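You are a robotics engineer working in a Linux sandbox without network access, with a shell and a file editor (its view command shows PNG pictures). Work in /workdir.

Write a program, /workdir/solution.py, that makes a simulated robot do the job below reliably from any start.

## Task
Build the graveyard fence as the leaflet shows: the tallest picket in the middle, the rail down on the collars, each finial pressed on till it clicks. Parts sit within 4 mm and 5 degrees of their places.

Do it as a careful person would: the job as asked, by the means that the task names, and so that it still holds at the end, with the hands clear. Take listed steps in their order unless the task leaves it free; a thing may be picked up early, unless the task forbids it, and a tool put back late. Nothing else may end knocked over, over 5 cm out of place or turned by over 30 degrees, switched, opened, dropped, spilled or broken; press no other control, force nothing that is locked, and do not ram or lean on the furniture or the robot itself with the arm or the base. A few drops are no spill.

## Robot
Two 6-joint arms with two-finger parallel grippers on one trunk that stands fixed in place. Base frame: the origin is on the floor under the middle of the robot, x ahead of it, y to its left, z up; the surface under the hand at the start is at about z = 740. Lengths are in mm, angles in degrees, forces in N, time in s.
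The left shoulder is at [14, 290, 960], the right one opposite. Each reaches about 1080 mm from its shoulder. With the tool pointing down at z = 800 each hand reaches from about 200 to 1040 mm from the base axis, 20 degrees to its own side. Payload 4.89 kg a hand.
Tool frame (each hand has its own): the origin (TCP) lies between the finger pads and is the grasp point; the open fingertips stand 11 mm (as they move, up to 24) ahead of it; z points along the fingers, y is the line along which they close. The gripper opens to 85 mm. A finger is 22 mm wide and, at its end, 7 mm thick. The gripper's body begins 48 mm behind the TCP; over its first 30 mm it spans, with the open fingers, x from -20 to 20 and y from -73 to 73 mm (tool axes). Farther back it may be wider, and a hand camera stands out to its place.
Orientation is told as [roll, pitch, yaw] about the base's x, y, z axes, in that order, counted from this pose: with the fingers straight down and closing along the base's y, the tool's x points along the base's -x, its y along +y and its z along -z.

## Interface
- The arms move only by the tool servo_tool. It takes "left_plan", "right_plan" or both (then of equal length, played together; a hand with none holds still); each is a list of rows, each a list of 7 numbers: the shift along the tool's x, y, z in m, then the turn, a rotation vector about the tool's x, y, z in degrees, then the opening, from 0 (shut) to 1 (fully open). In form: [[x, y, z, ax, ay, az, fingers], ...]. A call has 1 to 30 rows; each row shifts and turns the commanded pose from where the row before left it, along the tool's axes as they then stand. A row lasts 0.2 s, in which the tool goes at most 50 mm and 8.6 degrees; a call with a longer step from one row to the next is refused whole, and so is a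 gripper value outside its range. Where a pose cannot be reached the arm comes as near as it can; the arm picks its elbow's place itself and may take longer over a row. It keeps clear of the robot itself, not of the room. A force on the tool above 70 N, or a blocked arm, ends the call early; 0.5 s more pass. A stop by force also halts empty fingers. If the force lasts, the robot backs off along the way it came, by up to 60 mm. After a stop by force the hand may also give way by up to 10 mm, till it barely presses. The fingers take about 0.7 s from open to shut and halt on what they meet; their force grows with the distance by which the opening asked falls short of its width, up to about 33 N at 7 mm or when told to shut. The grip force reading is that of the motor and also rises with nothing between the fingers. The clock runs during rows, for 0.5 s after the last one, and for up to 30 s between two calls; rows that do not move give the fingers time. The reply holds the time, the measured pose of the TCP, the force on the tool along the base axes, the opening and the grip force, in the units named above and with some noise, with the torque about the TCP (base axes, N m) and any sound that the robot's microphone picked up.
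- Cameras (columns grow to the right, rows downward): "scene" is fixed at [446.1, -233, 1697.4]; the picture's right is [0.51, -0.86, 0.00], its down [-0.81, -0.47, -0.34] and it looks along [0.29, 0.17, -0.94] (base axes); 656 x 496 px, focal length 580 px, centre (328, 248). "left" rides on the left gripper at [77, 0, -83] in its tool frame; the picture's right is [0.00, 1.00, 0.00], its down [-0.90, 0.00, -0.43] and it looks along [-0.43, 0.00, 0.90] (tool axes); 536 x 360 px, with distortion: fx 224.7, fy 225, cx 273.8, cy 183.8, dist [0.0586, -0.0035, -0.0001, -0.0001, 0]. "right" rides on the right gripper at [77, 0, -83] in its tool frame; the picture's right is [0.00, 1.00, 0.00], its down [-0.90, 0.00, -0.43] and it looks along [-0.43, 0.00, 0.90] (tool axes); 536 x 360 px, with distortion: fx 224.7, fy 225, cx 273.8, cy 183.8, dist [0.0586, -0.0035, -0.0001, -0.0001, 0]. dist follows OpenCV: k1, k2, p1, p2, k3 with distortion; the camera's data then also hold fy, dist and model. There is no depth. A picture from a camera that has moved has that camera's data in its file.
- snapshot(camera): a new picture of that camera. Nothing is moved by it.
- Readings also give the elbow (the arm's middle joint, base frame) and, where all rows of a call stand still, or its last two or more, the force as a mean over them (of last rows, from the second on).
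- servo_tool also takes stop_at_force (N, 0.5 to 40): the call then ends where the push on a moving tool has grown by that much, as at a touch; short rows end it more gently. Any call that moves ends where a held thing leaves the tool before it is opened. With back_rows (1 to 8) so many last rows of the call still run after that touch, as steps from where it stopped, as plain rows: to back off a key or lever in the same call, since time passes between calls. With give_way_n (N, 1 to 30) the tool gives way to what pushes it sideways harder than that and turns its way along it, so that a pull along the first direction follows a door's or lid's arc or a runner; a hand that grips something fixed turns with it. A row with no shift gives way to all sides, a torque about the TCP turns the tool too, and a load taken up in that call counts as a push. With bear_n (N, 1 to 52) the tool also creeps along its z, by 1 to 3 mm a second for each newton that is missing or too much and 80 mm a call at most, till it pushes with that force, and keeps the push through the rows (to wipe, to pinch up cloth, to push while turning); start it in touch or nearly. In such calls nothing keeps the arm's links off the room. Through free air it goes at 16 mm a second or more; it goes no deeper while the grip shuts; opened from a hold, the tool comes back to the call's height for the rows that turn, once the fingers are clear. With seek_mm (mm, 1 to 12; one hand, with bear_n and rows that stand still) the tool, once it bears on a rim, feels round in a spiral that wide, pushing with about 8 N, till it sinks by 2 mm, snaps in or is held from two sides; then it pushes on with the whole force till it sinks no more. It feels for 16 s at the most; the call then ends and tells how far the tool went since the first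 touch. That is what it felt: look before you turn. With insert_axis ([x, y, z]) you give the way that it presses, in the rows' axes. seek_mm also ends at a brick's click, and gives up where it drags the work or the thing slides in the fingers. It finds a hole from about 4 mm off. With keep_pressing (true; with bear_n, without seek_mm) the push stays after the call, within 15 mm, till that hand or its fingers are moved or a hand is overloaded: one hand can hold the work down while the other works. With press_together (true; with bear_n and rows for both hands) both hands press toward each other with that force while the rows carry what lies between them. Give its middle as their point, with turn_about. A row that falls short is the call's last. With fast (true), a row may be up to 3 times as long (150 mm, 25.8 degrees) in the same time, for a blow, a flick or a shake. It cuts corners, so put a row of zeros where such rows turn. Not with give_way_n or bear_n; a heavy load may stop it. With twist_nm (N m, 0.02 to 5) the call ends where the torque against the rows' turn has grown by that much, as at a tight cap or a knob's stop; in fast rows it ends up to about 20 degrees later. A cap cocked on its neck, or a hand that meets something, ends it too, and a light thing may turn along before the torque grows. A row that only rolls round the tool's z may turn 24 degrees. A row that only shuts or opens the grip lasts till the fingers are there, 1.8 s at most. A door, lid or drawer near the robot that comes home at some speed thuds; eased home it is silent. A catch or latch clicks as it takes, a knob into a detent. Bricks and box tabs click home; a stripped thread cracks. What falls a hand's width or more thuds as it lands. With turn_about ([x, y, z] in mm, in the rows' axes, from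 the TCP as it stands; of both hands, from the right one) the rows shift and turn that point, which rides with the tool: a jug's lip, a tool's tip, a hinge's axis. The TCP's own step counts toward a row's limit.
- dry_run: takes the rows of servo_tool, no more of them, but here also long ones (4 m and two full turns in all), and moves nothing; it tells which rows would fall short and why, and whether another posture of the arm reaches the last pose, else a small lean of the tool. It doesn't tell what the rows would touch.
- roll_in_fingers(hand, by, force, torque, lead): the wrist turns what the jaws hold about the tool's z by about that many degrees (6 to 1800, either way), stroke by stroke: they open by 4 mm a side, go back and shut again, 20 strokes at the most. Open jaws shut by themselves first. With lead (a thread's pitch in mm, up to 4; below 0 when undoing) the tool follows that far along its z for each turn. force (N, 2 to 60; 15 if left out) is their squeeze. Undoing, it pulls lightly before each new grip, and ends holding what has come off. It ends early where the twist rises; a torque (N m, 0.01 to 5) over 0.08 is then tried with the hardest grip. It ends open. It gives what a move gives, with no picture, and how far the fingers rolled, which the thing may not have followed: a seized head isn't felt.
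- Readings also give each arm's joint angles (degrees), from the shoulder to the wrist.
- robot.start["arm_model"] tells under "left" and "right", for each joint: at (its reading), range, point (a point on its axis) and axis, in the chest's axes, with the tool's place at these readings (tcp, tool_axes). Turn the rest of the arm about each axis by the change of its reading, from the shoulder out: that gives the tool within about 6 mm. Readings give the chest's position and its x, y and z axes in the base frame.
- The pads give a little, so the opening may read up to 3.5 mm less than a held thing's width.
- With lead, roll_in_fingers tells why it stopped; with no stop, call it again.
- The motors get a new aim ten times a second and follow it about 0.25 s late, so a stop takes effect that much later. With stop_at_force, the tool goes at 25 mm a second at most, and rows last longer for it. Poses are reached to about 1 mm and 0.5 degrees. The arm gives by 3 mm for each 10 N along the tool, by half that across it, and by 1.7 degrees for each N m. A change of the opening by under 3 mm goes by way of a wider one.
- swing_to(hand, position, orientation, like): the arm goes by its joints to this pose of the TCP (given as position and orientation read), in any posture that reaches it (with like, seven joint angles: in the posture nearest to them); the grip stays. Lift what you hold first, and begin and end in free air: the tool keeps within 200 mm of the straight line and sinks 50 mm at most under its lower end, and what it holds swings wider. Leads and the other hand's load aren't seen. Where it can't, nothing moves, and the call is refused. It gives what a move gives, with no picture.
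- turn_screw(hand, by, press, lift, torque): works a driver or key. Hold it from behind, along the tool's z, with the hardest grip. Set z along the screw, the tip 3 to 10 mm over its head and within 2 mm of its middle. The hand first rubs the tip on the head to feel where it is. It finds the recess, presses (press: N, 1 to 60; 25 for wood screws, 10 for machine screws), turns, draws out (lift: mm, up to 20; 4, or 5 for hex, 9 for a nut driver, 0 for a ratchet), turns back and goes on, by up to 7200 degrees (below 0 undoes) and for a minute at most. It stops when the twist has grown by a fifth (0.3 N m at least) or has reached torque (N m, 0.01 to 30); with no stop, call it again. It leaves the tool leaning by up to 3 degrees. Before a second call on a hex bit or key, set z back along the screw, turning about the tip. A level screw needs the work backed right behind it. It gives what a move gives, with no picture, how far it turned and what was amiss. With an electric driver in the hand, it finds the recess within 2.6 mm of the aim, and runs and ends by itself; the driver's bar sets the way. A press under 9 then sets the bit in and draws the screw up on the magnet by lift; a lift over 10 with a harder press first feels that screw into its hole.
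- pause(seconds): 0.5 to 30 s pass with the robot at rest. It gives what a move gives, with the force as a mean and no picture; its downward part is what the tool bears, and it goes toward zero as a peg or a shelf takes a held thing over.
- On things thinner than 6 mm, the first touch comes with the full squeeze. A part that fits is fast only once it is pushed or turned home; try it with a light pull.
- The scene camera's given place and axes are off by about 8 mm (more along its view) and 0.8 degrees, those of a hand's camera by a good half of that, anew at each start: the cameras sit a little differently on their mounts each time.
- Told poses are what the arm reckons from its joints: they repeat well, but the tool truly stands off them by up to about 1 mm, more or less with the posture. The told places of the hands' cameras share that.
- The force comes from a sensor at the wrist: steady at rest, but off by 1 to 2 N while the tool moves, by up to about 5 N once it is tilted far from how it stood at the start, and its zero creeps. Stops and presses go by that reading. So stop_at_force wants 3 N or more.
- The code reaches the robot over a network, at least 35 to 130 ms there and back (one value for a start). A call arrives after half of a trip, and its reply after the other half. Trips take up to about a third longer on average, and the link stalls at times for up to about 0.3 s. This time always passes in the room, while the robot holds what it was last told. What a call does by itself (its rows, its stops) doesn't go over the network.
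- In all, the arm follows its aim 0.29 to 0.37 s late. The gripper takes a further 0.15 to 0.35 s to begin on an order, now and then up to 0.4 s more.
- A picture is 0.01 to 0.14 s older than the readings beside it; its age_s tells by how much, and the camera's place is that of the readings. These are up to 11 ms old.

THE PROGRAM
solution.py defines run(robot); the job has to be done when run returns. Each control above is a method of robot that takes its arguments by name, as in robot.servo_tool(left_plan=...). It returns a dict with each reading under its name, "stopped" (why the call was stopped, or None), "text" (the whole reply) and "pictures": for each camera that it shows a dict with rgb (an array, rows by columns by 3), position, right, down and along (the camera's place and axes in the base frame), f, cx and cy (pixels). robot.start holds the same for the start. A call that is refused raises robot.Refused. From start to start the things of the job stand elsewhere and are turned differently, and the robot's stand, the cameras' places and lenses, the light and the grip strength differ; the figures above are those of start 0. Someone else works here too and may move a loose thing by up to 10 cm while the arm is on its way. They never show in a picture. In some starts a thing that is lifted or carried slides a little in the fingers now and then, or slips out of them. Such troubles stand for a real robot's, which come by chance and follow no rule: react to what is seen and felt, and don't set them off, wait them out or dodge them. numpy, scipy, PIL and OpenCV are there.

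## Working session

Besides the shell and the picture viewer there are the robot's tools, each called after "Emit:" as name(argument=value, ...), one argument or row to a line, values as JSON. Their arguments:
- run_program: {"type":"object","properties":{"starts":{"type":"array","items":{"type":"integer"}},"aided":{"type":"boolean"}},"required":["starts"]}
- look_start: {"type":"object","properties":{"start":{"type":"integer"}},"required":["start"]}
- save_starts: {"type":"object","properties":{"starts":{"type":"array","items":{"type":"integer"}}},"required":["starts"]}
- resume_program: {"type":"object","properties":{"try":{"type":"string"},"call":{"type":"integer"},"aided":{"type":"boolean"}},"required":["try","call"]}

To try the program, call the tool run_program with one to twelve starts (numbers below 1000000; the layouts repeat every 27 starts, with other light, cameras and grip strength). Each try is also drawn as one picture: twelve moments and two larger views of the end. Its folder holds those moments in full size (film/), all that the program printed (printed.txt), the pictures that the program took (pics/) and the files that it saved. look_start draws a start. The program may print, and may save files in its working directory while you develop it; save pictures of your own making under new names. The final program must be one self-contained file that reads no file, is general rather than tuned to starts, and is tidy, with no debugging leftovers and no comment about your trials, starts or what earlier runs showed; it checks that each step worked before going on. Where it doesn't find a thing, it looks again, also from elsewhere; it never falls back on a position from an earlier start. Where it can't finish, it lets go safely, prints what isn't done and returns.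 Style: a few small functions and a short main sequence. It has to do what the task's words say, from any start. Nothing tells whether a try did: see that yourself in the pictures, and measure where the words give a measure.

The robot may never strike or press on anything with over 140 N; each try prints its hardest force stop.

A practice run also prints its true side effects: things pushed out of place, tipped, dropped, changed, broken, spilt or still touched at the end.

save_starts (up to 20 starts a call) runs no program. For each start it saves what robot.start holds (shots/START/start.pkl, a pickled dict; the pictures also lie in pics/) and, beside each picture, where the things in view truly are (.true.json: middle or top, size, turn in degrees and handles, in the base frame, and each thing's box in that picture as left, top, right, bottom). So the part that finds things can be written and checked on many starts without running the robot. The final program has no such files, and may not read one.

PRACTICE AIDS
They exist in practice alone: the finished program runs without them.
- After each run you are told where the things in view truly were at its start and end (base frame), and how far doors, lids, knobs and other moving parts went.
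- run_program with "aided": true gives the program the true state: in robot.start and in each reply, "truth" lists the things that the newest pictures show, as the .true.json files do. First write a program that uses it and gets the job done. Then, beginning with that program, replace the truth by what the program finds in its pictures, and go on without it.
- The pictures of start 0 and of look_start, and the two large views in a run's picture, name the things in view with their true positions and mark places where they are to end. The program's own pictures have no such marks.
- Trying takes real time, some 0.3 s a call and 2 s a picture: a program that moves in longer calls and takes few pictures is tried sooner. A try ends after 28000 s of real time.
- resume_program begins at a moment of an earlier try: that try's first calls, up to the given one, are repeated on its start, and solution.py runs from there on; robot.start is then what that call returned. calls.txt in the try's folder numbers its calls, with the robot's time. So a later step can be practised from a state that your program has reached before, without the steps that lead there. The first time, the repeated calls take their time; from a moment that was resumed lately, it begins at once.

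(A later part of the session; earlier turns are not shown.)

```bash
cd /workdir && sed -n 1,420p solution.py
```

```text
"""Builds the graveyard fence: pickets into the sill, the rail over them, the finials on top.

Lengths are in mm and angles in degrees. Poses are 4 x 4 matrices in the base frame. The hand
cameras are calibrated on the sill; every part is then located by fitting its outline to the
pictures, on the table and again in the fingers. When a check fails, the table is surveyed anew
and the work goes on from what is seen.
"""
from dataclasses import dataclass
from functools import cached_property, lru_cache
from itertools import product
from operator import itemgetter

import cv2
import numpy as np
from scipy.ndimage import maximum_filter
from scipy.spatial import ConvexHull, KDTree
from scipy.spatial.transform import Rotation

TABLE_Z = 740.0
BOARD_Z = 749.0
RACK_Z = 765.0
SILL = (340.0, 89.0, 40.0)
RAIL = (320.0, 32.0, 14.0)
PITCH = 66.0
HOLE_DEPTH = 31.5
PICKET_LENGTH = {"tall picket": 215.0, "medium picket": 190.0, "short picket": 165.0}
PICKET_FOR_HOLE = {0: "tall picket", -1: "medium picket", 1: "medium picket",
                   -2: "short picket", 2: "short picket"}
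STEPS = [*((name, hole) for hole, name in PICKET_FOR_HOLE.items()), ("rail", 0),
         *(("finial", hole) for hole in reversed(PICKET_FOR_HOLE))]
COLLAR_TOP = 108.5
FINIAL_HEIGHT = 56.0
SOCKET_DEPTH = 15.5
FULL_OPENING = 85.0
ATTEMPTS = 15
UP = np.array([0.0, 0.0, 1.0])
POINT_DOWN = np.diag([-1.0, 1.0, -1.0, 1.0])
by_cost = itemgetter(0)


class Setback(Exception):
    """A step did not work out; it may be tried again after a new look."""


# ---------------------------------------------------------------- geometry

def shift(x=0.0, y=0.0, z=0.0):
    pose = np.eye(4)
    pose[:3, 3] = x, y, z
    return pose


def turn(axes, *degrees):
    pose = np.eye(4)
    pose[:3, :3] = Rotation.from_euler(axes, np.squeeze(degrees), degrees=True).as_matrix()
    return pose


def nudge(step):
    """The pose for a shift and a rotation vector, given as six numbers."""
    pose = shift(*step[:3])
    pose[:3, :3] = Rotation.from_rotvec(step[3:], degrees=True).as_matrix()
    return pose


def gap(start, end):
    """The six numbers that nudge one pose into another, along the first one's axes."""
    between = inverse(start) @ end
    return np.r_[between[:3, 3], Rotation.from_matrix(between[:3, :3]).as_rotvec(degrees=True)]


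def apart(start, end):
    """Distance and angle between two poses."""
    step = gap(start, end)
    return length_of(step[:3]), length_of(step[3:])


def inverse(pose):
    return np.linalg.inv(pose)


def carry(pose, points):
    """Points given in a pose's frame, as seen from outside it."""
    return np.asarray(points, float) @ pose[:3, :3].T + pose[:3, 3]


def raised(pose, height):
    return shift(z=height) @ pose


def heading(vector):
    return np.degrees(np.arctan2(vector[1], vector[0]))


def length_of(vectors):
    return np.linalg.norm(vectors, axis=-1)


def unit(vectors):
    return vectors / (length_of(vectors)[..., None] + 1e-12)


def box(x, y, z):
    """Every combination of the given coordinates."""
    return np.array(list(product(x, y, z)), float)


def lathe(*profile, sides=32):
    """Corners of a round body about the z axis, from (height, radius) pairs."""
    angle = np.linspace(0, 2 * np.pi, sides, endpoint=False)
    return np.vstack([np.c_[r * np.cos(angle), r * np.sin(angle), np.full(sides, h)]
                      for h, r in profile])


# ---------------------------------------------------------------- arms

def hand_boxes(width):
    """Convex blocks that enclose the fingers and the palm at an opening, in the tool frame."""
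    half = width / 2
    tip = np.sqrt(57.0 ** 2 - (half - 5) ** 2) - 32.5
    finger = [box((-11, 11), (half, half + 7), (tip - 7, tip)),
              box((-11, 11), (half, half + 14), (tip - 42, tip - 7)),
              np.vstack([box((-14, 14), (half + 1, half + 27), (tip - 46,)),
                         box((-14, 14), (half + 1, half + 14), (tip - 40,)),
                         box((-20, 20), (8, 68), (-78, -62))])]
    return finger + [block * (1, -1, 1) for block in finger] + [box((-20, 20), (-30, 30), (-78, -48))]


@lru_cache
def hand_blocks(width):
    """The whole hand, with its camera and the last wrist link."""
    rest = [box((61, 96), (-14, 14), (-113, -78)), box((38, 61), (-6, 6), (-122, -98)),
            box((-56, -32), (-16, 16), (-120, -78)), lathe((-290, 42), (-78, 42), sides=12)]
    return [Block(None, corners) for corners in hand_boxes(width) + rest]


class Arm:
    """One arm with its gripper and hand camera.

    A posture is (swing of the arm's plane, the wrist's distance and height in that plane,
    the three wrist angles)."""

    def __init__(self, robot, side):
        self.robot, self.side, self.reply = robot, side, robot.start
        model = robot.start["arm_model"][side]
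        point, axis, tcp = (np.array(model[key]) for key in ("point", "axis", "tcp"))
        self.base = point[0] + robot.start["chest position"]
        self.span = length_of(np.cross(point[[3, 4]] - point[[1, 3]], axis[1])).sum()
        self.offset = (tcp - point[0]) @ axis[1]
        self.wrist_link = abs((point[6] - point[5]) @ axis[5])
        self.hand_length = (tcp - point[5]) @ model["tool_axes"][2]
        picture = robot.start["pictures"][side]
        camera = shift(*picture["position"])
        camera[:3, :3] = np.transpose([picture["right"], picture["down"], picture["along"]])
        self.mount = self.told_mount = inverse(self.pose) @ camera
        self.wood = wood_tone(picture["rgb"])
        self.aim, self.opening = self.pose, FULL_OPENING
        self.calibrated = False
        self.load = self.hold = self.held_width = None
        self.heard, self.failed_grasps = "", []

    def reading(self, name):
        return self.reply[f"{self.side}_{name}"]

    @property
    def pose(self):
        return shift(*self.reading("position")) @ turn("xyz", *self.reading("orientation")) @ POINT_DOWN

    @property
    def holding(self):
        return self.load is not None and abs(self.reading("grip_width") / self.held_width - 1) < 0.22

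    def posture(self, pose):
        wrist = pose[:3, 3] - self.hand_length * pose[:3, 2] - self.base
        out = np.sqrt(max(wrist[0] ** 2 + wrist[1] ** 2 - self.offset ** 2, 1.0))
        swing = heading(wrist) - np.degrees(np.arctan2(self.offset, out))
        rest = (turn("z", -swing) @ pose @ POINT_DOWN)[:3, :3]
        pitch = np.arctan2(rest[0, 2], rest[2, 2])
        roll, spin = -np.arcsin(np.clip(rest[1, 2], -1, 1)), np.arctan2(rest[1, 0], rest[1, 1])
        place = out - self.wrist_link * np.cos(pitch), wrist[2] + self.wrist_link * np.sin(pitch)
        return np.r_[swing, place, np.degrees([pitch, roll, spin])]

    def joints(self, posture):
        """Frames of the wrist's first joint, of the wrist's middle and of the tool."""
        swing, out, height, pitch, roll, spin = posture
        first = shift(*self.base) @ turn("z", swing) @ shift(out, self.offset, height) @ turn("y", pitch)
        middle = first @ shift(x=self.wrist_link) @ turn("XZ", roll, spin)
        return first, middle, middle @ shift(z=-self.hand_length) @ POINT_DOWN

    def strain(self, *poses):
        """How awkward the worst of these poses is: 0 if easy, infinite if out of reach."""
        worst = 0.0
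        for pose in poses:
            _, out, height, pitch, roll, spin = self.posture(pose)
            slack = self.span - np.hypot(out, height)
            if not 3 < slack < 560 or out < 80 or not -100 < pitch < 65 or abs(roll) > 60 or abs(spin) > 165:
                return np.inf
            twist = (roll / 60) ** 2 + (spin / 150) ** 2
            worst = max(worst, 2 * np.exp(-slack / 12) + twist + ((pose[1, 3] - self.base[1]) / 1200) ** 2)
        return worst

    def doubt(self, pose):
        """A cost for grasping at a pose close to one where that has failed."""
        return sum(4 * np.exp(-np.hypot(*np.divide(apart(pose, failed), (12, 25))) ** 2)
                   for failed in self.failed_grasps)

    def sweep(self, start, end):
        """Poses along a straight line, with the wrist's joints turning evenly on the way."""
        first, last = self.posture(start), self.posture(end)
        count = int(max(apart(start, end)[0] / 39, np.abs(last - first)[3:].max() / 6)) + 2
        poses = [self.joints(posture)[2] for posture in np.linspace(first, last, count)]
        for pose, place in zip(poses, np.linspace(start[:3, 3], end[:3, 3], count)):
            pose[:3, 3] = place
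        return poses

    def send(self, rows, **options):
        """Plays rows at the present opening; returns why the arm stopped, if it did."""
        rows = [[*map(float, row), self.opening / FULL_OPENING] for row in rows]
        try:
            self.reply = self.robot.servo_tool(**{self.side + "_plan": rows}, **options)
        except self.robot.Refused as refusal:
            raise Setback(str(refusal)) from refusal
        self.heard += self.reply.get("heard") or ""
        return self.reply["stopped"]

    def follow(self, *poses, step=40.0, **options):
        """Moves along straight lines through the poses; tells whether a touch ended the move.

        Rows count from the arm's aim, which the measured pose only scatters around."""
        rows, stopped = [], None
        for start, end in zip((self.aim, *poses), poses):
            whole = gap(start, end)
            count = int(max(length_of(whole[:3]) / step, length_of(whole[3:]) / 8)) + 1
            for done in range(count):
                along = nudge(whole * done / count)[:3, :3].T @ whole[:3]
                rows.append(np.r_[along / 1000, whole[3:]] / count)
        rows.append(np.zeros(6))
        while rows and not stopped:
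            stopped, rows = self.send(rows[:30], **options), rows[30:]
        miss = max(apart(poses[-1], self.pose))
        self.aim = self.pose if stopped or miss > 2 else poses[-1] @ nudge(0.4 * gap(poses[-1], self.pose))
        if stopped and "as was asked" not in stopped:
            raise Setback(stopped)
        return bool(stopped)

    def settle(self, pose):
        """Goes to a pose nearby and makes sure of having reached it."""
        for _ in range(3):
            if max(apart(self.pose, pose)) < 0.8:
                return
            self.follow(pose, step=15)
        if max(apart(self.pose, pose)) > 3:
            raise Setback(f"the {self.side} arm falls short")

    def look(self):
        return View(self, self.robot.snapshot(camera=self.side)["pictures"][self.side])

    def grip(self, width):
        if width != self.opening:
            self.opening = width
            self.send([np.zeros(6)])


# ---------------------------------------------------------------- parts

class Block:
    """A convex piece of a body. Only those with a colour are looked for in pictures."""

    def __init__(self, colour, corners):
        self.colour, self.corners, self.solid = colour, corners, np.ptp(corners, axis=0).min() > 1
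        self.planes = np.unique(ConvexHull(corners).equations.round(4), axis=0)

    def distance(self, points):
        """At least how far each point is from the block; negative inside it."""
        return (points @ self.planes[:, :3].T + self.planes[:, 3]).max(axis=1)

    @cached_property
    def skin(self):
        """Points all over the surface, about 5 mm apart."""
        spans = zip(self.corners.min(axis=0), self.corners.max(axis=0))
        grid = box(*(np.linspace(low, high, int((high - low) / 5) + 2) for low, high in spans))
        nearest = self.planes[(grid @ self.planes[:, :3].T + self.planes[:, 3]).argmax(axis=1), :3]
        distance = self.distance(grid)
        return (grid - nearest * distance[:, None])[abs(distance) < 3]

    def entry(self, eye, rays):
        """At which multiple of its length each ray enters the block; infinite if it misses."""
        slope = rays @ self.planes[:, :3].T + 1e-12
        reach = -(self.planes @ np.r_[eye, 1]) / slope
        enter, leave = np.where(slope < 0, reach, 0).max(1), np.where(slope > 0, reach, np.inf).min(1)
        return np.where(enter < leave, enter, np.inf)


def bar(colour, size, bottom=0.0):
    length, width, height = size
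    return Block(colour, box((-length / 2, length / 2), (-width / 2, width / 2), (bottom, height)))


def picket(length):
    return [Block("dark", lathe((-0.2, 6.7), (1.3, 7.9), (length - 4, 7.9), (length, 5.4))),
            Block("red", lathe((100.4, 8), (104.7, 11.6), (COLLAR_TOP, 11.6)))]


SHAPES = {
    "sill": [bar(None, (*SILL[:2], SILL[2] - 1.8)), bar("grey", SILL, bottom=SILL[2] - 0.1),
             *(Block("dark", lathe((38.4, 8), (38.5, 8)) + (hole * PITCH, 0, 0))
               for hole in PICKET_FOR_HOLE)],
    "rail": [bar("red", RAIL)],
    "finial": [Block("brass", lathe((0, 11.75), (20, 11.75))),
               Block("brass", lathe((16, 11.75), (17.5, 13.1), (19.5, 13.1), (22.5, 10.2), (24, 6))),
               Block("brass", lathe((27, 5.5), (31.5, 10.5), (35, 11.5), (39, 9.5), (44, 5.4))),
               Block("brass", lathe((44, 5.4), (FINIAL_HEIGHT, 1.4)))],
    "rack": [Block(None, box((-3, 8), (-25, 25), (start, start + 10))) for start in (16, 128)],
    **{name: picket(length) for name, length in PICKET_LENGTH.items()}}

# The ways in which each part usually stands or lies on the table.
RESTS = {"sill": [shift(z=TABLE_Z)],
         "rail": [shift(z=BOARD_Z + 3)],
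         "finial": [shift(z=BOARD_Z - 4), shift(z=BOARD_Z + 8) @ turn("y", 96)],
         **{name: [shift(z=BOARD_Z + 11) @ turn("y", 90)] for name in PICKET_LENGTH}}


@dataclass(eq=False)
class Part:
    """A part of the kit. Its origin is the middle of its foot, and z runs up from there."""
    name: str
    pose: np.ndarray

    @property
    def kind(self):
        return self.name.split()[-1]

    @property
    def upright(self):
        return self.kind == "finial" and self.pose[2, 2] > 0.95

    @property
    def blocks(self):
        return SHAPES[self.name]

    @property
    def skin(self):
        return carry(self.pose, np.vstack([block.skin for block in self.blocks]))

    @property
    def middle(self):
        return self.skin.mean(axis=0)

    def distance(self, points):
        local = carry(inverse(self.pose), np.atleast_2d(points))
        return np.min([block.distance(local) for block in self.blocks], axis=0)


# ---------------------------------------------------------------- seeing

# The tones of each colour, less those of bare wood; then their spreads.
PALETTE = {"wood": ((0.0, 0.0, 0.0), (0.38, 0.055, 0.06)),
           "grey": ((-0.48, -0.062, -0.135), (0.30, 0.05, 0.05)),
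           "dark": ((-1.45, -0.05, -0.14), (0.45, 0.11, 0.12)),
           "white": ((0.10, -0.03, -0.14), (0.25, 0.05, 0.05)),
           "red": ((-0.70, 0.40, 0.09), (0.55, 0.12, 0.12)),
           "brass": ((-0.75, 0.21, 0.66), (0.55, 0.10, 0.21)),
           "other": ((-0.50, 0.0, 0.0), (4.0, 4.0, 4.0))}


def tones(rgb):
    """Log brightness, log red/green and log green/blue of each pixel."""
    red, green, blue = np.log(cv2.GaussianBlur(rgb.astype(np.float32), (0, 0), 0.7) + 3).transpose(2, 0, 1)
    return np.dstack([(red + green + blue) / 3, red - green, green - blue])


def wood_tone(rgb):
    """How a camera renders bare wood: the yellowest of the bright, pale tones in a view of the table."""
    tone = tones(rgb).reshape(-1, 3)
    tone = tone[tone[:, 0] > np.median(tone[:, 0])]
    tone = tone[(abs(tone - np.median(tone, axis=0)) < (1, 0.15, 0.35)).all(axis=1)]
    return np.median(tone[tone[:, 2] > np.percentile(tone[:, 2], 85) - 0.09], axis=0)


def colour_shares(rgb, wood):
    """For each colour of the kit and its surroundings, how well each pixel matches it (0 to 1)."""
    tone = tones(rgb) - wood
    bare = (abs(tone) < (0.7, 0.05, 0.06)).all(axis=2)
    tone[..., 0] -= np.median(tone[bare, 0]) if bare.mean() > 0.08 else 0
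    odds = {name: np.exp(-0.5 * (((tone - middle) / spread) ** 2).sum(axis=2))
            for name, (middle, spread) in PALETTE.items()}
    odds["other"] *= 0.001
    total = sum(odds.values())
    shares = {name: value / total for name, value in odds.items()}
    shares["grey"] += shares["white"] / 2
    shares["relief"] = np.hypot(*np.gradient(cv2.GaussianBlur(tone[..., 0], (0, 0), 1.5)))
    return {name: share.astype(np.float32) for name, share in shares.items()}


def sample(image, pixels):
    return cv2.remap(image, np.float32(pixels), None, cv2.INTER_LINEAR, borderMode=cv2.BORDER_REPLICATE)


def silhouette(corners, camera):
    """Points around a convex block as a camera sees it, points just after them, and outward directions."""
    local = carry(inverse(camera), corners)
    flat = local[:, :2] / np.maximum(local[:, 2:], 5)
    ring = cv2.convexHull(np.float32(flat), returnPoints=False)[:, 0]
    ring = corners[np.r_[ring, ring[0]]]
    run = np.r_[0, np.cumsum(length_of(np.diff(ring, axis=0)))]
    marks = np.arange(1, run[-1], 5 if len(corners) == 8 else 2)
    points, ahead = (np.transpose([np.interp(marks + on, run, axis) for axis in ring.T]) for on in (0, 0.01))
    outward = unit(np.cross(ahead - points, points - camera[:3, 3]))
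    return points, ahead, outward * np.sign((outward * (points - corners.mean(0))).sum(1))[:, None]


class View:
    """A picture from a hand camera, with the pose that the hand had."""

    def __init__(self, arm, picture):
        self.arm, self.tool, self.lens = arm, arm.pose, picture
        self.rgb = picture["rgb"].astype(np.float32)
        self.shares = colour_shares(self.rgb, arm.wood)
        self.load = [Part(arm.load.name, self.tool @ arm.hold)] if arm.load else []
        self.hand = [carry(self.tool, corners) for corners in hand_boxes(arm.reading("grip_width"))]
```

View /workdir/runs/024_start1003/film.png

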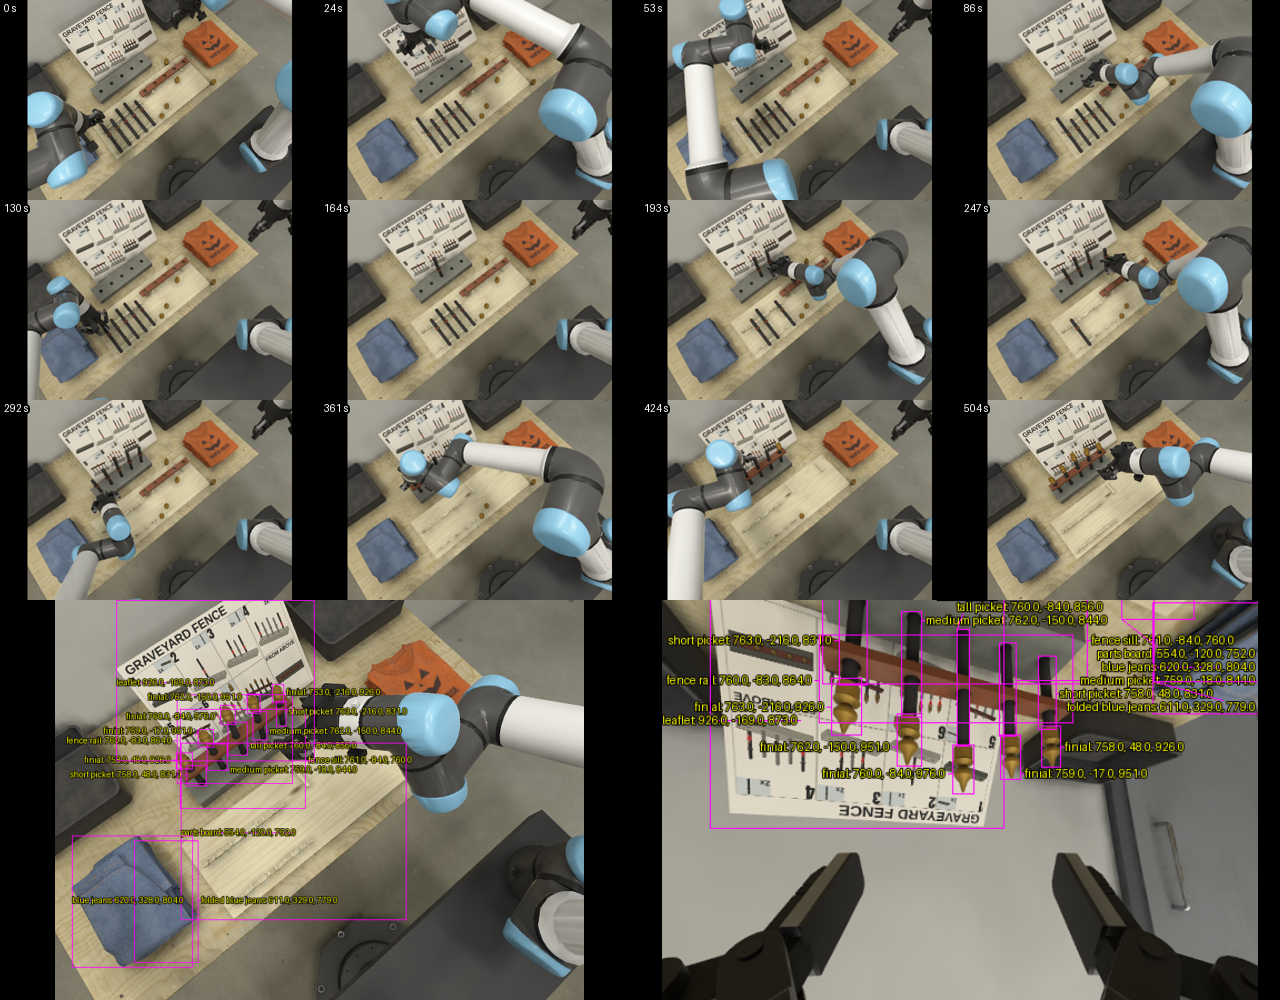

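```bash
cd /workdir && for d in runs/024_start100*; do echo "$d: calls $(wc -l < $d/calls.txt) printed: $(tr '\n' '|' < $d/printed.txt | cut -c1-200)"; done; head -20 runs/024_start1000/calls.txt; tail -20 runs/024_start1000/calls.txt
```

```text
runs/024_start1000: calls 264 printed: The fence is built.|
runs/024_start1001: calls 241 printed: The fence is built.|
runs/024_start1002: calls 247 printed: The fence is built.|
runs/024_start1003: calls 240 printed: The fence is built.|
runs/024_start1004: calls 259 printed: The fence is built.|
runs/024_start1005: calls 233 printed: The fence is built.|
runs/024_start1006: calls 238 printed: The fence is built.|
runs/024_start1007: calls 241 printed: The fence is built.|
runs/024_start1008: calls 244 printed: The fence is built.|
runs/024_start1009: calls 241 printed: The fence is built.|
1 3.4 s servo_tool
2 6.0 s servo_tool
3 6.1 s snapshot
4 9.5 s servo_tool
5 9.5 s snapshot
6 13.1 s servo_tool
7 13.2 s snapshot
8 18.1 s servo_tool
9 23.2 s servo_tool
10 23.2 s snapshot
11 27.0 s servo_tool
12 27.0 s snapshot
13 30.4 s servo_tool
14 30.4 s snapshot
15 33.9 s servo_tool
16 34.0 s snapshot
17 43.3 s servo_tool
18 49.0 s servo_tool
19 49.1 s snapshot
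20 53.0 s servo_tool
245 486.3 s servo_tool
246 486.3 s snapshot
247 487.7 s servo_tool
248 488.7 s servo_tool
249 489.8 s servo_tool
250 491.0 s servo_tool
251 492.9 s servo_tool
252 496.4 s servo_tool
253 496.4 s snapshot
254 498.6 s servo_tool
255 498.6 s snapshot
256 500.6 s servo_tool
257 502.4 s servo_tool
258 504.3 s servo_tool
259 506.2 s servo_tool
260 506.2 s snapshot
261 511.8 s servo_tool
262 516.1 s servo_tool
263 517.6 s servo_tool
264 517.6 s snapshot
```

```bash
cd /workdir && sed -n 420,860p solution.py
```

```text
        self.hand = [carry(self.tool, corners) for corners in hand_boxes(arm.reading("grip_width"))]

    @property
    def camera(self):
        return self.tool @ self.arm.mount

    @property
    def margin(self):
        """Each pixel's distance from the fingers or the picture's border."""
        clear = np.pad(np.ones(np.subtract(self.rgb.shape[:2], 2), np.uint8), 1)
        for corners in self.hand:
            cv2.fillConvexPoly(clear, cv2.convexHull(self.project(corners).astype(np.int32)), 0)
        return cv2.distanceTransform(clear, cv2.DIST_L2, 3)

    def project(self, points):
        """Pixels of points; those beside or behind the camera land far outside the picture."""
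        local = carry(inverse(self.camera), points)
        flat = np.clip(local[..., :2] / np.maximum(local[..., 2:], 1), -2.5, 2.5)
        square = (flat ** 2).sum(-1, keepdims=True)
        lens = self.lens
        bent = flat * (1 + lens["dist"][0] * square + lens["dist"][1] * square ** 2)
        return bent * (lens["f"], lens["fy"]) + (lens["cx"], lens["cy"])

    def unhidden(self, points, beside, own, bodies):
        """Which points of a block's silhouette are neither covered nor set against their own colour."""
        eye, keep = self.camera[:3, 3], np.ones(len(points), bool)
        for body in bodies:
            back = inverse(body.pose)
            origin = carry(back, eye)
            for block in body.blocks:
                if block.solid and keep.any() and (body, block) != own:
                    alike = block.colour == own[1].colour
                    entry = block.entry(origin, carry(back, (beside if alike else points)[keep]) - origin)
                    keep[keep] = entry > (1e9 if alike else 0.99)
        return keep

    def outline(self, part, others):
        """For each coloured block of a part: visible outline points, their pixels, normals and colour."""
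        margin, rims = self.margin, []
        for block in (block for block in part.blocks if block.colour):
            points, ahead, outward = silhouette(carry(part.pose, block.corners), self.camera)
            pixels = self.project(points)
            normals = unit(self.project(ahead) - pixels)[:, ::-1] * (1, -1)
            normals *= np.sign((normals * (self.project(points + 0.1 * outward) - pixels)).sum(1))[:, None]
            beside = points + outward * length_of(points - self.camera[:3, 3])[:, None] * 2.5 / self.lens["f"]
            keep = sample(margin, pixels[None])[0] > 4
            keep[keep] = self.unhidden(points[keep], beside[keep], (part, block), {part, *others, *self.load})
            if keep.any():
                rims.append((points[keep], pixels[keep], normals[keep], block.colour))
        return rims

    def edges(self, pixels, normals, colour, reach):
        """How far out along each normal the colour really ends; NaN where it does not.

        Sharp steps count, while the slow ramps of shadows hardly do."""
        def at(profile, out):
            return np.roll(profile, round(-2 * out), axis=1)[:, 6:-6]

        steps = np.arange(-reach - 3.5, reach + 3.6, 0.5)
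        lines = pixels[:, None] + steps[:, None] * normals[:, None]
        side = normals[:, None, ::-1] * (0.7, -0.7)
        rgb, share = ((sample(image, lines + side) + sample(image, lines - side)) / 2
                      for image in (self.rgb, self.shares[colour]))
        slope = length_of(at(rgb, 1) - at(rgb, -1) - (at(rgb, 3) - at(rgb, -3)) / 4)
        inside, outside = ((at(share, 1.5 * way) + at(share, 2.5 * way)) / 2 for way in (-1, 1))
        ends = inside * (1 - (0.97 if colour in ("red", "brass") else 0.7) * outside)
        merit = np.minimum(ends, 0.6) * slope * np.exp(-0.5 * (steps[6:-6] / reach) ** 2)
        merit = merit[:, 1:-1] * (slope[:, 1:-1] >= np.maximum(slope[:, :-2], slope[:, 2:]))
        rows, best = np.arange(len(pixels)), merit.argmax(1)
        before, top, after = (slope[rows, best + k] for k in range(3))
        fine = np.clip(0.25 * (after - before) / (2 * top - before - after + 1e-6), -0.5, 0.5)
        return np.where(merit[rows, best] > 1, steps[7 + best] + fine, np.nan)


def improve(guess, misfit, reach):
    """One least-squares step that discounts outliers and keeps the guess near zero."""
    errors, ones = misfit(guess), np.eye(len(guess))
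    seen = np.isfinite(errors)
    slopes = np.transpose([misfit(guess + 0.01 * one) - errors for one in ones])[seen] / 0.01
    change = np.zeros(len(guess))
    for width in np.geomspace(reach, reach / 4, 5):
        weighted = slopes.T / (1 + ((errors[seen] + slopes @ change) / width) ** 2)
        change = -np.linalg.solve(weighted @ slopes + ones, weighted @ errors[seen] + guess)
    return guess + change


def fit(part, views, leeway, others=(), frame=None, mount_leeway=np.zeros(6), reaches=(10, 6, 3, 2)):
    """Moves a part till its outline lies on the edges in the views.

    The leeway is how far it may be off, along and about the axes of a frame. With mount leeway
    the camera's place on the hand is corrected too. Returns the numbers of outline points that
    then lie on an edge and that do not."""
    frame = shift(*part.middle) if frame is None else frame
    arm, first, mount = views[0].arm, inverse(frame) @ part.pose, views[0].arm.mount
    scale = np.diag(np.r_[leeway, mount_leeway, 0.3])
    scale = scale[:, scale.any(axis=0)]
    guess, found = np.zeros(scale.shape[1]), np.zeros(0)

    def misfit(guess):
        step = scale @ guess
        part.pose, arm.mount = frame @ nudge(step[:6]) @ first, mount @ nudge(step[6:12])
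        return np.concatenate([((view.project(carry(part.pose, points)) - targets) * normals).sum(1)
                               for view, points, targets, normals in matches]) + step[12]

    for reach in reaches:
        matches = []
        for view in views:
            for points, pixels, normals, colour in view.outline(part, others):
                targets = pixels + normals * view.edges(pixels, normals, colour, reach)[:, None]
                matches.append((view, carry(inverse(part.pose), points), targets, normals))
        if not matches:
            return 0, 0
        guess = improve(guess, misfit, reach)
        found = abs(misfit(guess)) < 1.2
    return found.sum(), (~found).sum()


def convincing(counts):
    hits, misses = counts
    return hits > 20 + misses


# ---------------------------------------------------------------- finding

CELL = 3.0
GRID = np.stack(np.meshgrid(np.arange(300, 1200, CELL), np.arange(-750, 550, CELL), indexing="ij"), axis=-1)


def from_above(views, colour, height, hidden=()):
    """Each view's share of a colour on a level plane, and the weight that it deserves there."""
    plane, shares, weights = np.dstack([GRID, np.full(GRID.shape[:2], height)]), [], []
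    for view in views:
        margin = view.margin
        for part in hidden:
            cv2.fillConvexPoly(margin, cv2.convexHull(view.project(part.skin).astype(np.int32)), 0)
        pixels = view.project(plane)
        shares.append(sample(view.shares[colour], pixels))
        weights.append((sample(cv2.erode(margin, np.ones((9, 9))), pixels) > 0)
                       / length_of((plane - view.tool[:3, 3]) / 300) ** 2)
    return np.array(shares), np.array(weights)


def mosaic(views, colour, height, hidden=()):
    """A map of the table that shows where a colour is found at some height."""
    shares, weights = from_above(views, colour, height, hidden)
    return ((shares * weights).sum(axis=0) / (weights.sum(axis=0) + 1e-6)).astype(np.float32)


def sightings(name, rest, views, hidden=(), most=14):
    """Poses at which the views show something like a part that rests in a given way, best first."""
    blocks = [block for block in SHAPES[name] if block.colour]
    corners = carry(rest, np.vstack([block.corners for block in blocks]))
    middle = (corners.min(axis=0) + corners.max(axis=0)) / 2
    maps = {colour: mosaic(views, colour, middle[2], hidden) for colour in {block.colour for block in blocks}}
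    length, width = np.ptp(corners[:, :2], axis=0)
    half = int(length / 2 / CELL) + 8
    angles = np.linspace(0, 360, int(length / 3) if length > 1.5 * width else 1, endpoint=False)
    poses, scores = [turn("z", angle) @ shift(*-middle[:2]) @ rest for angle in angles], []
    for pose in poses:
        stencil = np.zeros((2 * half + 1,) * 2, np.uint8)
        for block in blocks:
            outline = (carry(pose, block.corners)[:, 1::-1] / CELL + half).round().astype(np.int32)
            cv2.fillConvexPoly(stencil, cv2.convexHull(outline), list(maps).index(block.colour) + 1)
        around = (cv2.dilate(stencil, np.ones((9, 9))) > 0) & (stencil == 0)
        scores.append(0)
        for number, (colour, image) in enumerate(maps.items(), 1):
            kernel = (stencil == number) / (stencil == number).sum() - around / around.sum()
            scores[-1] += cv2.filter2D(image, -1, kernel) * (1 if colour == blocks[0].colour else 0.4)
    scores = np.array(scores)
    peaks = np.argwhere((scores == maximum_filter(scores, (3, 7, 7), mode="wrap")) & (scores > 0.25))
    peaks = sorted(peaks, key=lambda peak: -scores[tuple(peak)])[:most]
    return [shift(*GRID[row, column]) @ poses[angle] for angle, row, column in peaks]


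def shows_colours(part, views):
    """Whether each piece of a part has its proper colour in some view."""
    def share(block, view):
        inside = carry(part.pose, (block.corners + block.corners.mean(axis=0)) / 2)
        return sample(view.shares[block.colour], view.project(inside)[None]).mean()

    return all(max(share(block, view) for view in views) > 0.3 for block in part.blocks if block.colour)


def verify(part, views, known):
    """Fits a sighted part to the views and tells how well it is borne out: 0 if not."""
    hits, misses = fit(part, views, (8, 8, 8, 8, 8, 8), known, reaches=(8, 5, 3, 2))
    if part.upright:
        floor = min((TABLE_Z, BOARD_Z, TABLE_Z + SILL[2]), key=lambda z: abs(z - part.pose[2, 3]))
        part.pose = shift(*part.middle[:2], floor)
    if hits > misses / 2:
        leeway = (3, 3, 0.5, 0, 0, 0) if part.upright else (3, 3, 3, 8, 8, 8)
        hits, misses = fit(part, views, leeway, known, reaches=(4, 3, 2))
    bottom = part.skin[:, 2].min()
    resting = TABLE_Z - 20 < bottom < BOARD_Z + 45
    if not (resting and convincing((hits, misses)) and shows_colours(part, views)):
        return 0
    part.pose = raised(part.pose, max(TABLE_Z - bottom, 0))
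    return hits - misses


def find_parts(names, views, known, searches=((0, ()),)):
    """As many of the named parts as the views show, apart from those that are known.

    Each search has a height above the usual one and a list of parts to be masked out."""
    rated = []
    for name, (height, hidden) in product(sorted(set(names)), searches):
        for rest in RESTS[name]:
            for pose in sightings(name, raised(rest, height), views, hidden):
                part = Part(name, pose)
                rated.append((-verify(part, views, known), part))
    wanted, found = list(names), []
    for doubt, part in sorted(rated, key=by_cost):
        if doubt < 0 and part.name in wanted and all(other.distance(part.middle) > 9 for other in found):
            wanted.remove(part.name)
            found.append(part)
    return found


def find_clutter(views, parts):
    """Points on all else that stands on the table. What is white is the leaflet, leaning back."""
    shares, weights = from_above(views, "wood", TABLE_Z, parts)
    bare = (shares * (weights > 0)).max(axis=0) > 0.5
    covered = cv2.morphologyEx(np.uint8(weights.any(axis=0) & ~bare), cv2.MORPH_OPEN, np.ones((7, 7)))
    covered = cv2.morphologyEx(covered, cv2.MORPH_CLOSE, np.ones((23, 23))) > 0
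    _, patches, sizes, _ = cv2.connectedComponentsWithStats(cv2.erode(np.uint8(bare), np.ones((5, 5))))
    table = np.zeros(bare.shape, np.uint8)
    wood = cv2.findNonZero(np.uint8(patches == 1 + sizes[1:, cv2.CC_STAT_AREA].argmax()))
    cv2.fillConvexPoly(table, cv2.convexHull(wood), 1)
    ahead = GRID[..., 0]
    covered &= ahead > np.where(table, ahead, np.inf).min(axis=0) + 20
    depth = ahead - np.maximum.accumulate(np.where(covered, 0, ahead), axis=0)
    white = cv2.dilate(cv2.blur(mosaic(views, "white", TABLE_Z, parts), (9, 9)), np.ones((15, 15))) > 0.3
    height = np.where(white, np.minimum(2.4 * depth, 275), 100)
    cells = np.dstack([GRID, height])[::3, ::3][covered[::3, ::3]]
    return np.vstack([cells * (1, 1, share) + TABLE_Z * UP for share in (0.5, 1)])


def find_free_spots(views):
    """Places where the table or the board is bare and level."""
    rough = (mosaic(views, "relief", BOARD_Z - 4) > 0.022) | (mosaic(views, "wood", BOARD_Z - 4) < 0.5)
    room = cv2.distanceTransform(np.uint8(~rough), cv2.DIST_L2, 3) * CELL
    return GRID[::6, ::6][room[::6, ::6] > 25]


# ---------------------------------------------------------------- planning

ENTRY = {"picket": HOLE_DEPTH, "rail": PICKET_LENGTH["tall picket"] - COLLAR_TOP, "finial": SOCKET_DEPTH}
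PLAY = 12.0
STANDOFF = 80.0
LIFT = 50.0
DETOURS = [(0, 0, 0), (0, 0, 60), (-80, 0, 10), (0, 0, 130), (-100, 0, 110), (0, 0, 220), (-150, 0, 210)]


def clearance(arm, tool, width, obstacles, floor, load=()):
    """The least gap, up to 30 mm, between the hand, wrist or load at a pose and all else."""
    blocks = [*hand_blocks(round(width)), *load]
    corners = np.vstack([block.corners for block in blocks])
    placed = carry(tool, corners)
    near = obstacles.query_ball_point(carry(tool, (0, 0, -70)), 330 if load else 230)
    near = carry(inverse(tool), obstacles.data[near])
    near = near[((near > corners.min(axis=0) - 30) & (near < corners.max(axis=0) + 30)).all(axis=1)]
    first, middle, _ = arm.joints(arm.posture(tool))
    wrist = np.vstack([carry(first, [(0, -arm.offset * share, 0) for share in (0, 0.5, 1)]), middle[:3, 3]])
    return min(30, placed[:, 2].min() - floor, obstacles.query(wrist, distance_upper_bound=95)[0].min() - 60,
               *(block.distance(near).min(initial=30) for block in blocks))


def route(arm, goal, obstacles):
    """Poses that take the hand and its load to a goal, around everything that is known."""
    load = [Block(None, carry(arm.hold, block.corners)) for block in arm.load.blocks] if arm.load else ()
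    width, ends = arm.reading("grip_width"), np.array([arm.pose, goal])

    def room(tool):
        if arm.strain(tool) == np.inf:
            return -1
        return clearance(arm, tool, width, obstacles, BOARD_Z + 10, load)

    @lru_cache
    def leg(first, second, wanted):
        """The sweep between two waypoints, if it has the room wanted. Near a tight end, less will do."""
        poses = arm.sweep(*(shift(*detour) @ ends[end] for end, detour in (first, second)))
        needs = (min(wanted, *(spares + 0.15 * length_of(tool[:3, 3] - ends[:, :3, 3]))) for tool in poses)
        return poses if all(room(tool) >= need for tool, need in zip(poses, needs)) else None

    spares = np.array([room(tool) - 2 for tool in ends])
    detours = sorted(product(DETOURS, DETOURS), key=lambda pair: np.abs(pair).sum())
    for wanted, (out, back) in product((22, 8), detours):
        leave, arrive = ((0, DETOURS[0]), (0, out), wanted), ((1, back), (1, DETOURS[0]), wanted)
        cross = (0, out), (1, back), wanted
        if leg(*leave) and leg(*arrive) and leg(*cross):
            return leg(*leave) + leg(*cross) + leg(*arrive)
    raise Setback(f"no free way for the {arm.side} hand")


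@dataclass
class Grasp:
    """A tool pose in a part's frame, the part's width there, and a cost for how little it is liked."""
    cost: float
    pose: np.ndarray
    width: float

    def approach(self, pose):
        """Tool poses from the part at a pose back to where the hand starts."""
        return [pose @ self.pose @ shift(z=-back) for back in (0, 35, STANDOFF)]


def rail_grasps(fetching):
    """From above, across the rail, with the camera looking along it."""
    rolls = (0, -12, 12, -24, 24) if fetching else (0,)
    for out, roll, ahead in product((112, 128, 145, 75, 30), rolls, (18, 21)):
        cost = (out / 150 if fetching else abs(out - 112) / 12) + abs(roll) / 8 + (ahead - 18) / 2
        place = shift(-out, 0, RAIL[2] / 2) @ turn("yx", -4, roll)
        yield Grasp(cost, place @ POINT_DOWN @ shift(z=-ahead), RAIL[1])


def round_grasps(width, heights, leans, aheads):
    """Across a round part, with the hand leaning off its axis. The first values are liked best."""
    for height, lean, ahead in product(heights, leans, aheads):
        cost = 0.05 * abs(height - heights[0]) + 0.025 * abs(lean - leans[0]) + 0.25 * (ahead - aheads[0])
        yield Grasp(cost, shift(z=height) @ turn("y", -lean) @ POINT_DOWN @ shift(z=-ahead), width)


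def lengthwise_grasps(finial):
    """On the foot and the tip of a lying finial that has no room at its sides."""
    tilt = np.degrees(np.arccos(finial.pose[2, 2]))
    plumb = shift(z=FINIAL_HEIGHT / 2) @ turn("y", -tilt) @ POINT_DOWN
    for side, skew, aside, ahead in product((-90, 90), (0, -8, 8), (0, 2, 4, 6), np.arange(5, 14, 1.5)):
        pose = plumb @ turn("ZY", side + skew, -16) @ shift(aside, 0, -ahead)
        yield Grasp(1.2 * aside + abs(skew) / 16 + ahead / 2, pose, FINIAL_HEIGHT)


def grasps(part, fetching):
    """Ways to hold a part, best first. One that is only fetched from a bad spot may be held in more ways."""
    heights, leans = ((132, 35, 152), (90, 110, 130)) if fetching else ((), ())
    if part.kind == "rail":
        ways = [*rail_grasps(fetching)]
    elif part.kind == "picket":
        ways = [*round_grasps(16, (72, 82, 58, *heights), (50, 43, 58, 66, 74, *leans), (15, 18, 20.5))]
    else:
        ways = [*round_grasps(25, (19,), (25, 12, 38, 0, 50, 62, 75, *leans), (18, 20.5))]
        ways += lengthwise_grasps(part) if fetching and not part.upright else []
    return sorted(ways, key=lambda grasp: grasp.cost)


def likenesses(part, pose, rolls=(0,)):
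    """Poses in which a part looks the same as in a given one, each with a cost."""
    if part.kind == "rail":
        return [(abs(roll) / 5, pose @ turn("zx", flip, roll)) for flip, roll in product((0, 180), rolls)]
    if abs(pose[2, 2]) > 0.7:
        return [(0, pose @ turn("z", spin)) for spin in range(0, 360, 12)]
    flat = pose @ turn("z", heading(-pose[2, :3]))
    return [(abs(spin) / 15, flat @ turn("z", spin)) for spin in (0, -12, 12)]


def easiest(arm, poses, grasp, obstacles, floor, rise):
    """Of these poses of a part, the one at which the hand takes or leaves it with most ease."""
    def tools(pose):
        return [*grasp.approach(pose), raised(pose @ grasp.pose, rise)]

    fingers = carry(grasp.pose, np.vstack(hand_boxes(grasp.width) + hand_boxes(grasp.width + PLAY)))
    rated = [(cost + arm.strain(*tools(pose)) + arm.doubt(pose @ grasp.pose), pose) for cost, pose in poses
             if (pose @ grasp.pose)[2, 2] < -0.2 and carry(pose, fingers)[:, 2].min() > floor + 0.5]
    best = np.inf, None
    for cost, pose in sorted(rated, key=by_cost):
        if cost >= best[0]:
            break
        least = np.inf
        for tool in tools(pose):
            if least > 1.5:
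                least = min(least, clearance(arm, tool, grasp.width + PLAY, obstacles, floor - 12))
        if least > 1.5:
            best = min(best, (cost + (max(14 - least, 0) / 5) ** 2, pose), key=by_cost)
    return best


@dataclass
class Plan:
    """How one arm takes a part from a pose and leaves it in another."""
    cost: float
    arm: Arm = None
    part: Part = None
    grasp: Grasp = None
    start: np.ndarray = None
    goal: np.ndarray = None

    def room(self, other):
        """The least gap between the hand and another part, at either end of the move."""
        return min(clearance(self.arm, tool, self.grasp.width + PLAY, KDTree(other.skin), 0)
                   for tool in self.grasp.approach(self.start) + self.grasp.approach(self.goal))


def plan_move(bench, parts, goal, ignoring=(), fetching=False):
    """The easiest way to bring one of these parts to a goal, which it enters from above."""
    best = Plan(np.inf)
    for part in parts:
        obstacles = bench.obstacles(part, *ignoring)
        floor = TABLE_Z if part.skin[:, 2].min() < (TABLE_Z + BOARD_Z) / 2 else BOARD_Z
        starts, goals = likenesses(part, part.pose), likenesses(part, goal, (0, -3, 3, -6, 6))
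        rise = 25 if fetching else ENTRY[part.kind] + 10
        for grasp, arm in product(grasps(part, fetching), bench.arms):
            if grasp.cost >= best.cost:
                break
            taking, start = easiest(arm, starts, grasp, obstacles, floor, LIFT)
            if grasp.cost + taking < best.cost:
                leaving, end = easiest(arm, goals, grasp, obstacles, TABLE_Z, rise)
                if grasp.cost + taking + leaving < best.cost:
                    best = Plan(grasp.cost + taking + leaving, arm, part, grasp, start, end)
    return best


# ---------------------------------------------------------------- the bench

SURVEY_SPOTS = {"left": [(520, 230), (760, 200), (540, 0)],
                "right": [(760, -60), (760, -350), (520, -420), (500, -130)]}
SURVEY_HEIGHT = 1070.0


def seat(name, hole):
    """Where a part belongs, in the sill's frame."""
    height = {"rail": COLLAR_TOP, "finial": PICKET_LENGTH[PICKET_FOR_HOLE[hole]] - SOCKET_DEPTH}.get(name, 0)
    return shift(hole * PITCH, 0, SILL[2] - HOLE_DEPTH + height)


class Bench:
    """The arms, and all that is known about the table."""

    def __init__(self, robot):
        self.arms = [Arm(robot, side) for side in ("left", "right")]
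        self.sill, self.built = None, {}
        self.loose, self.rack, self.vacated = [], [], []
        self.clutter = self.free_spots = np.zeros((1, 3))
        self.surveys = 0

    @property
    def fence(self):
        return [self.sill, *self.built.values()] if self.sill else []

    @property
    def missing(self):
        return [step for step in STEPS if step not in self.built]
```

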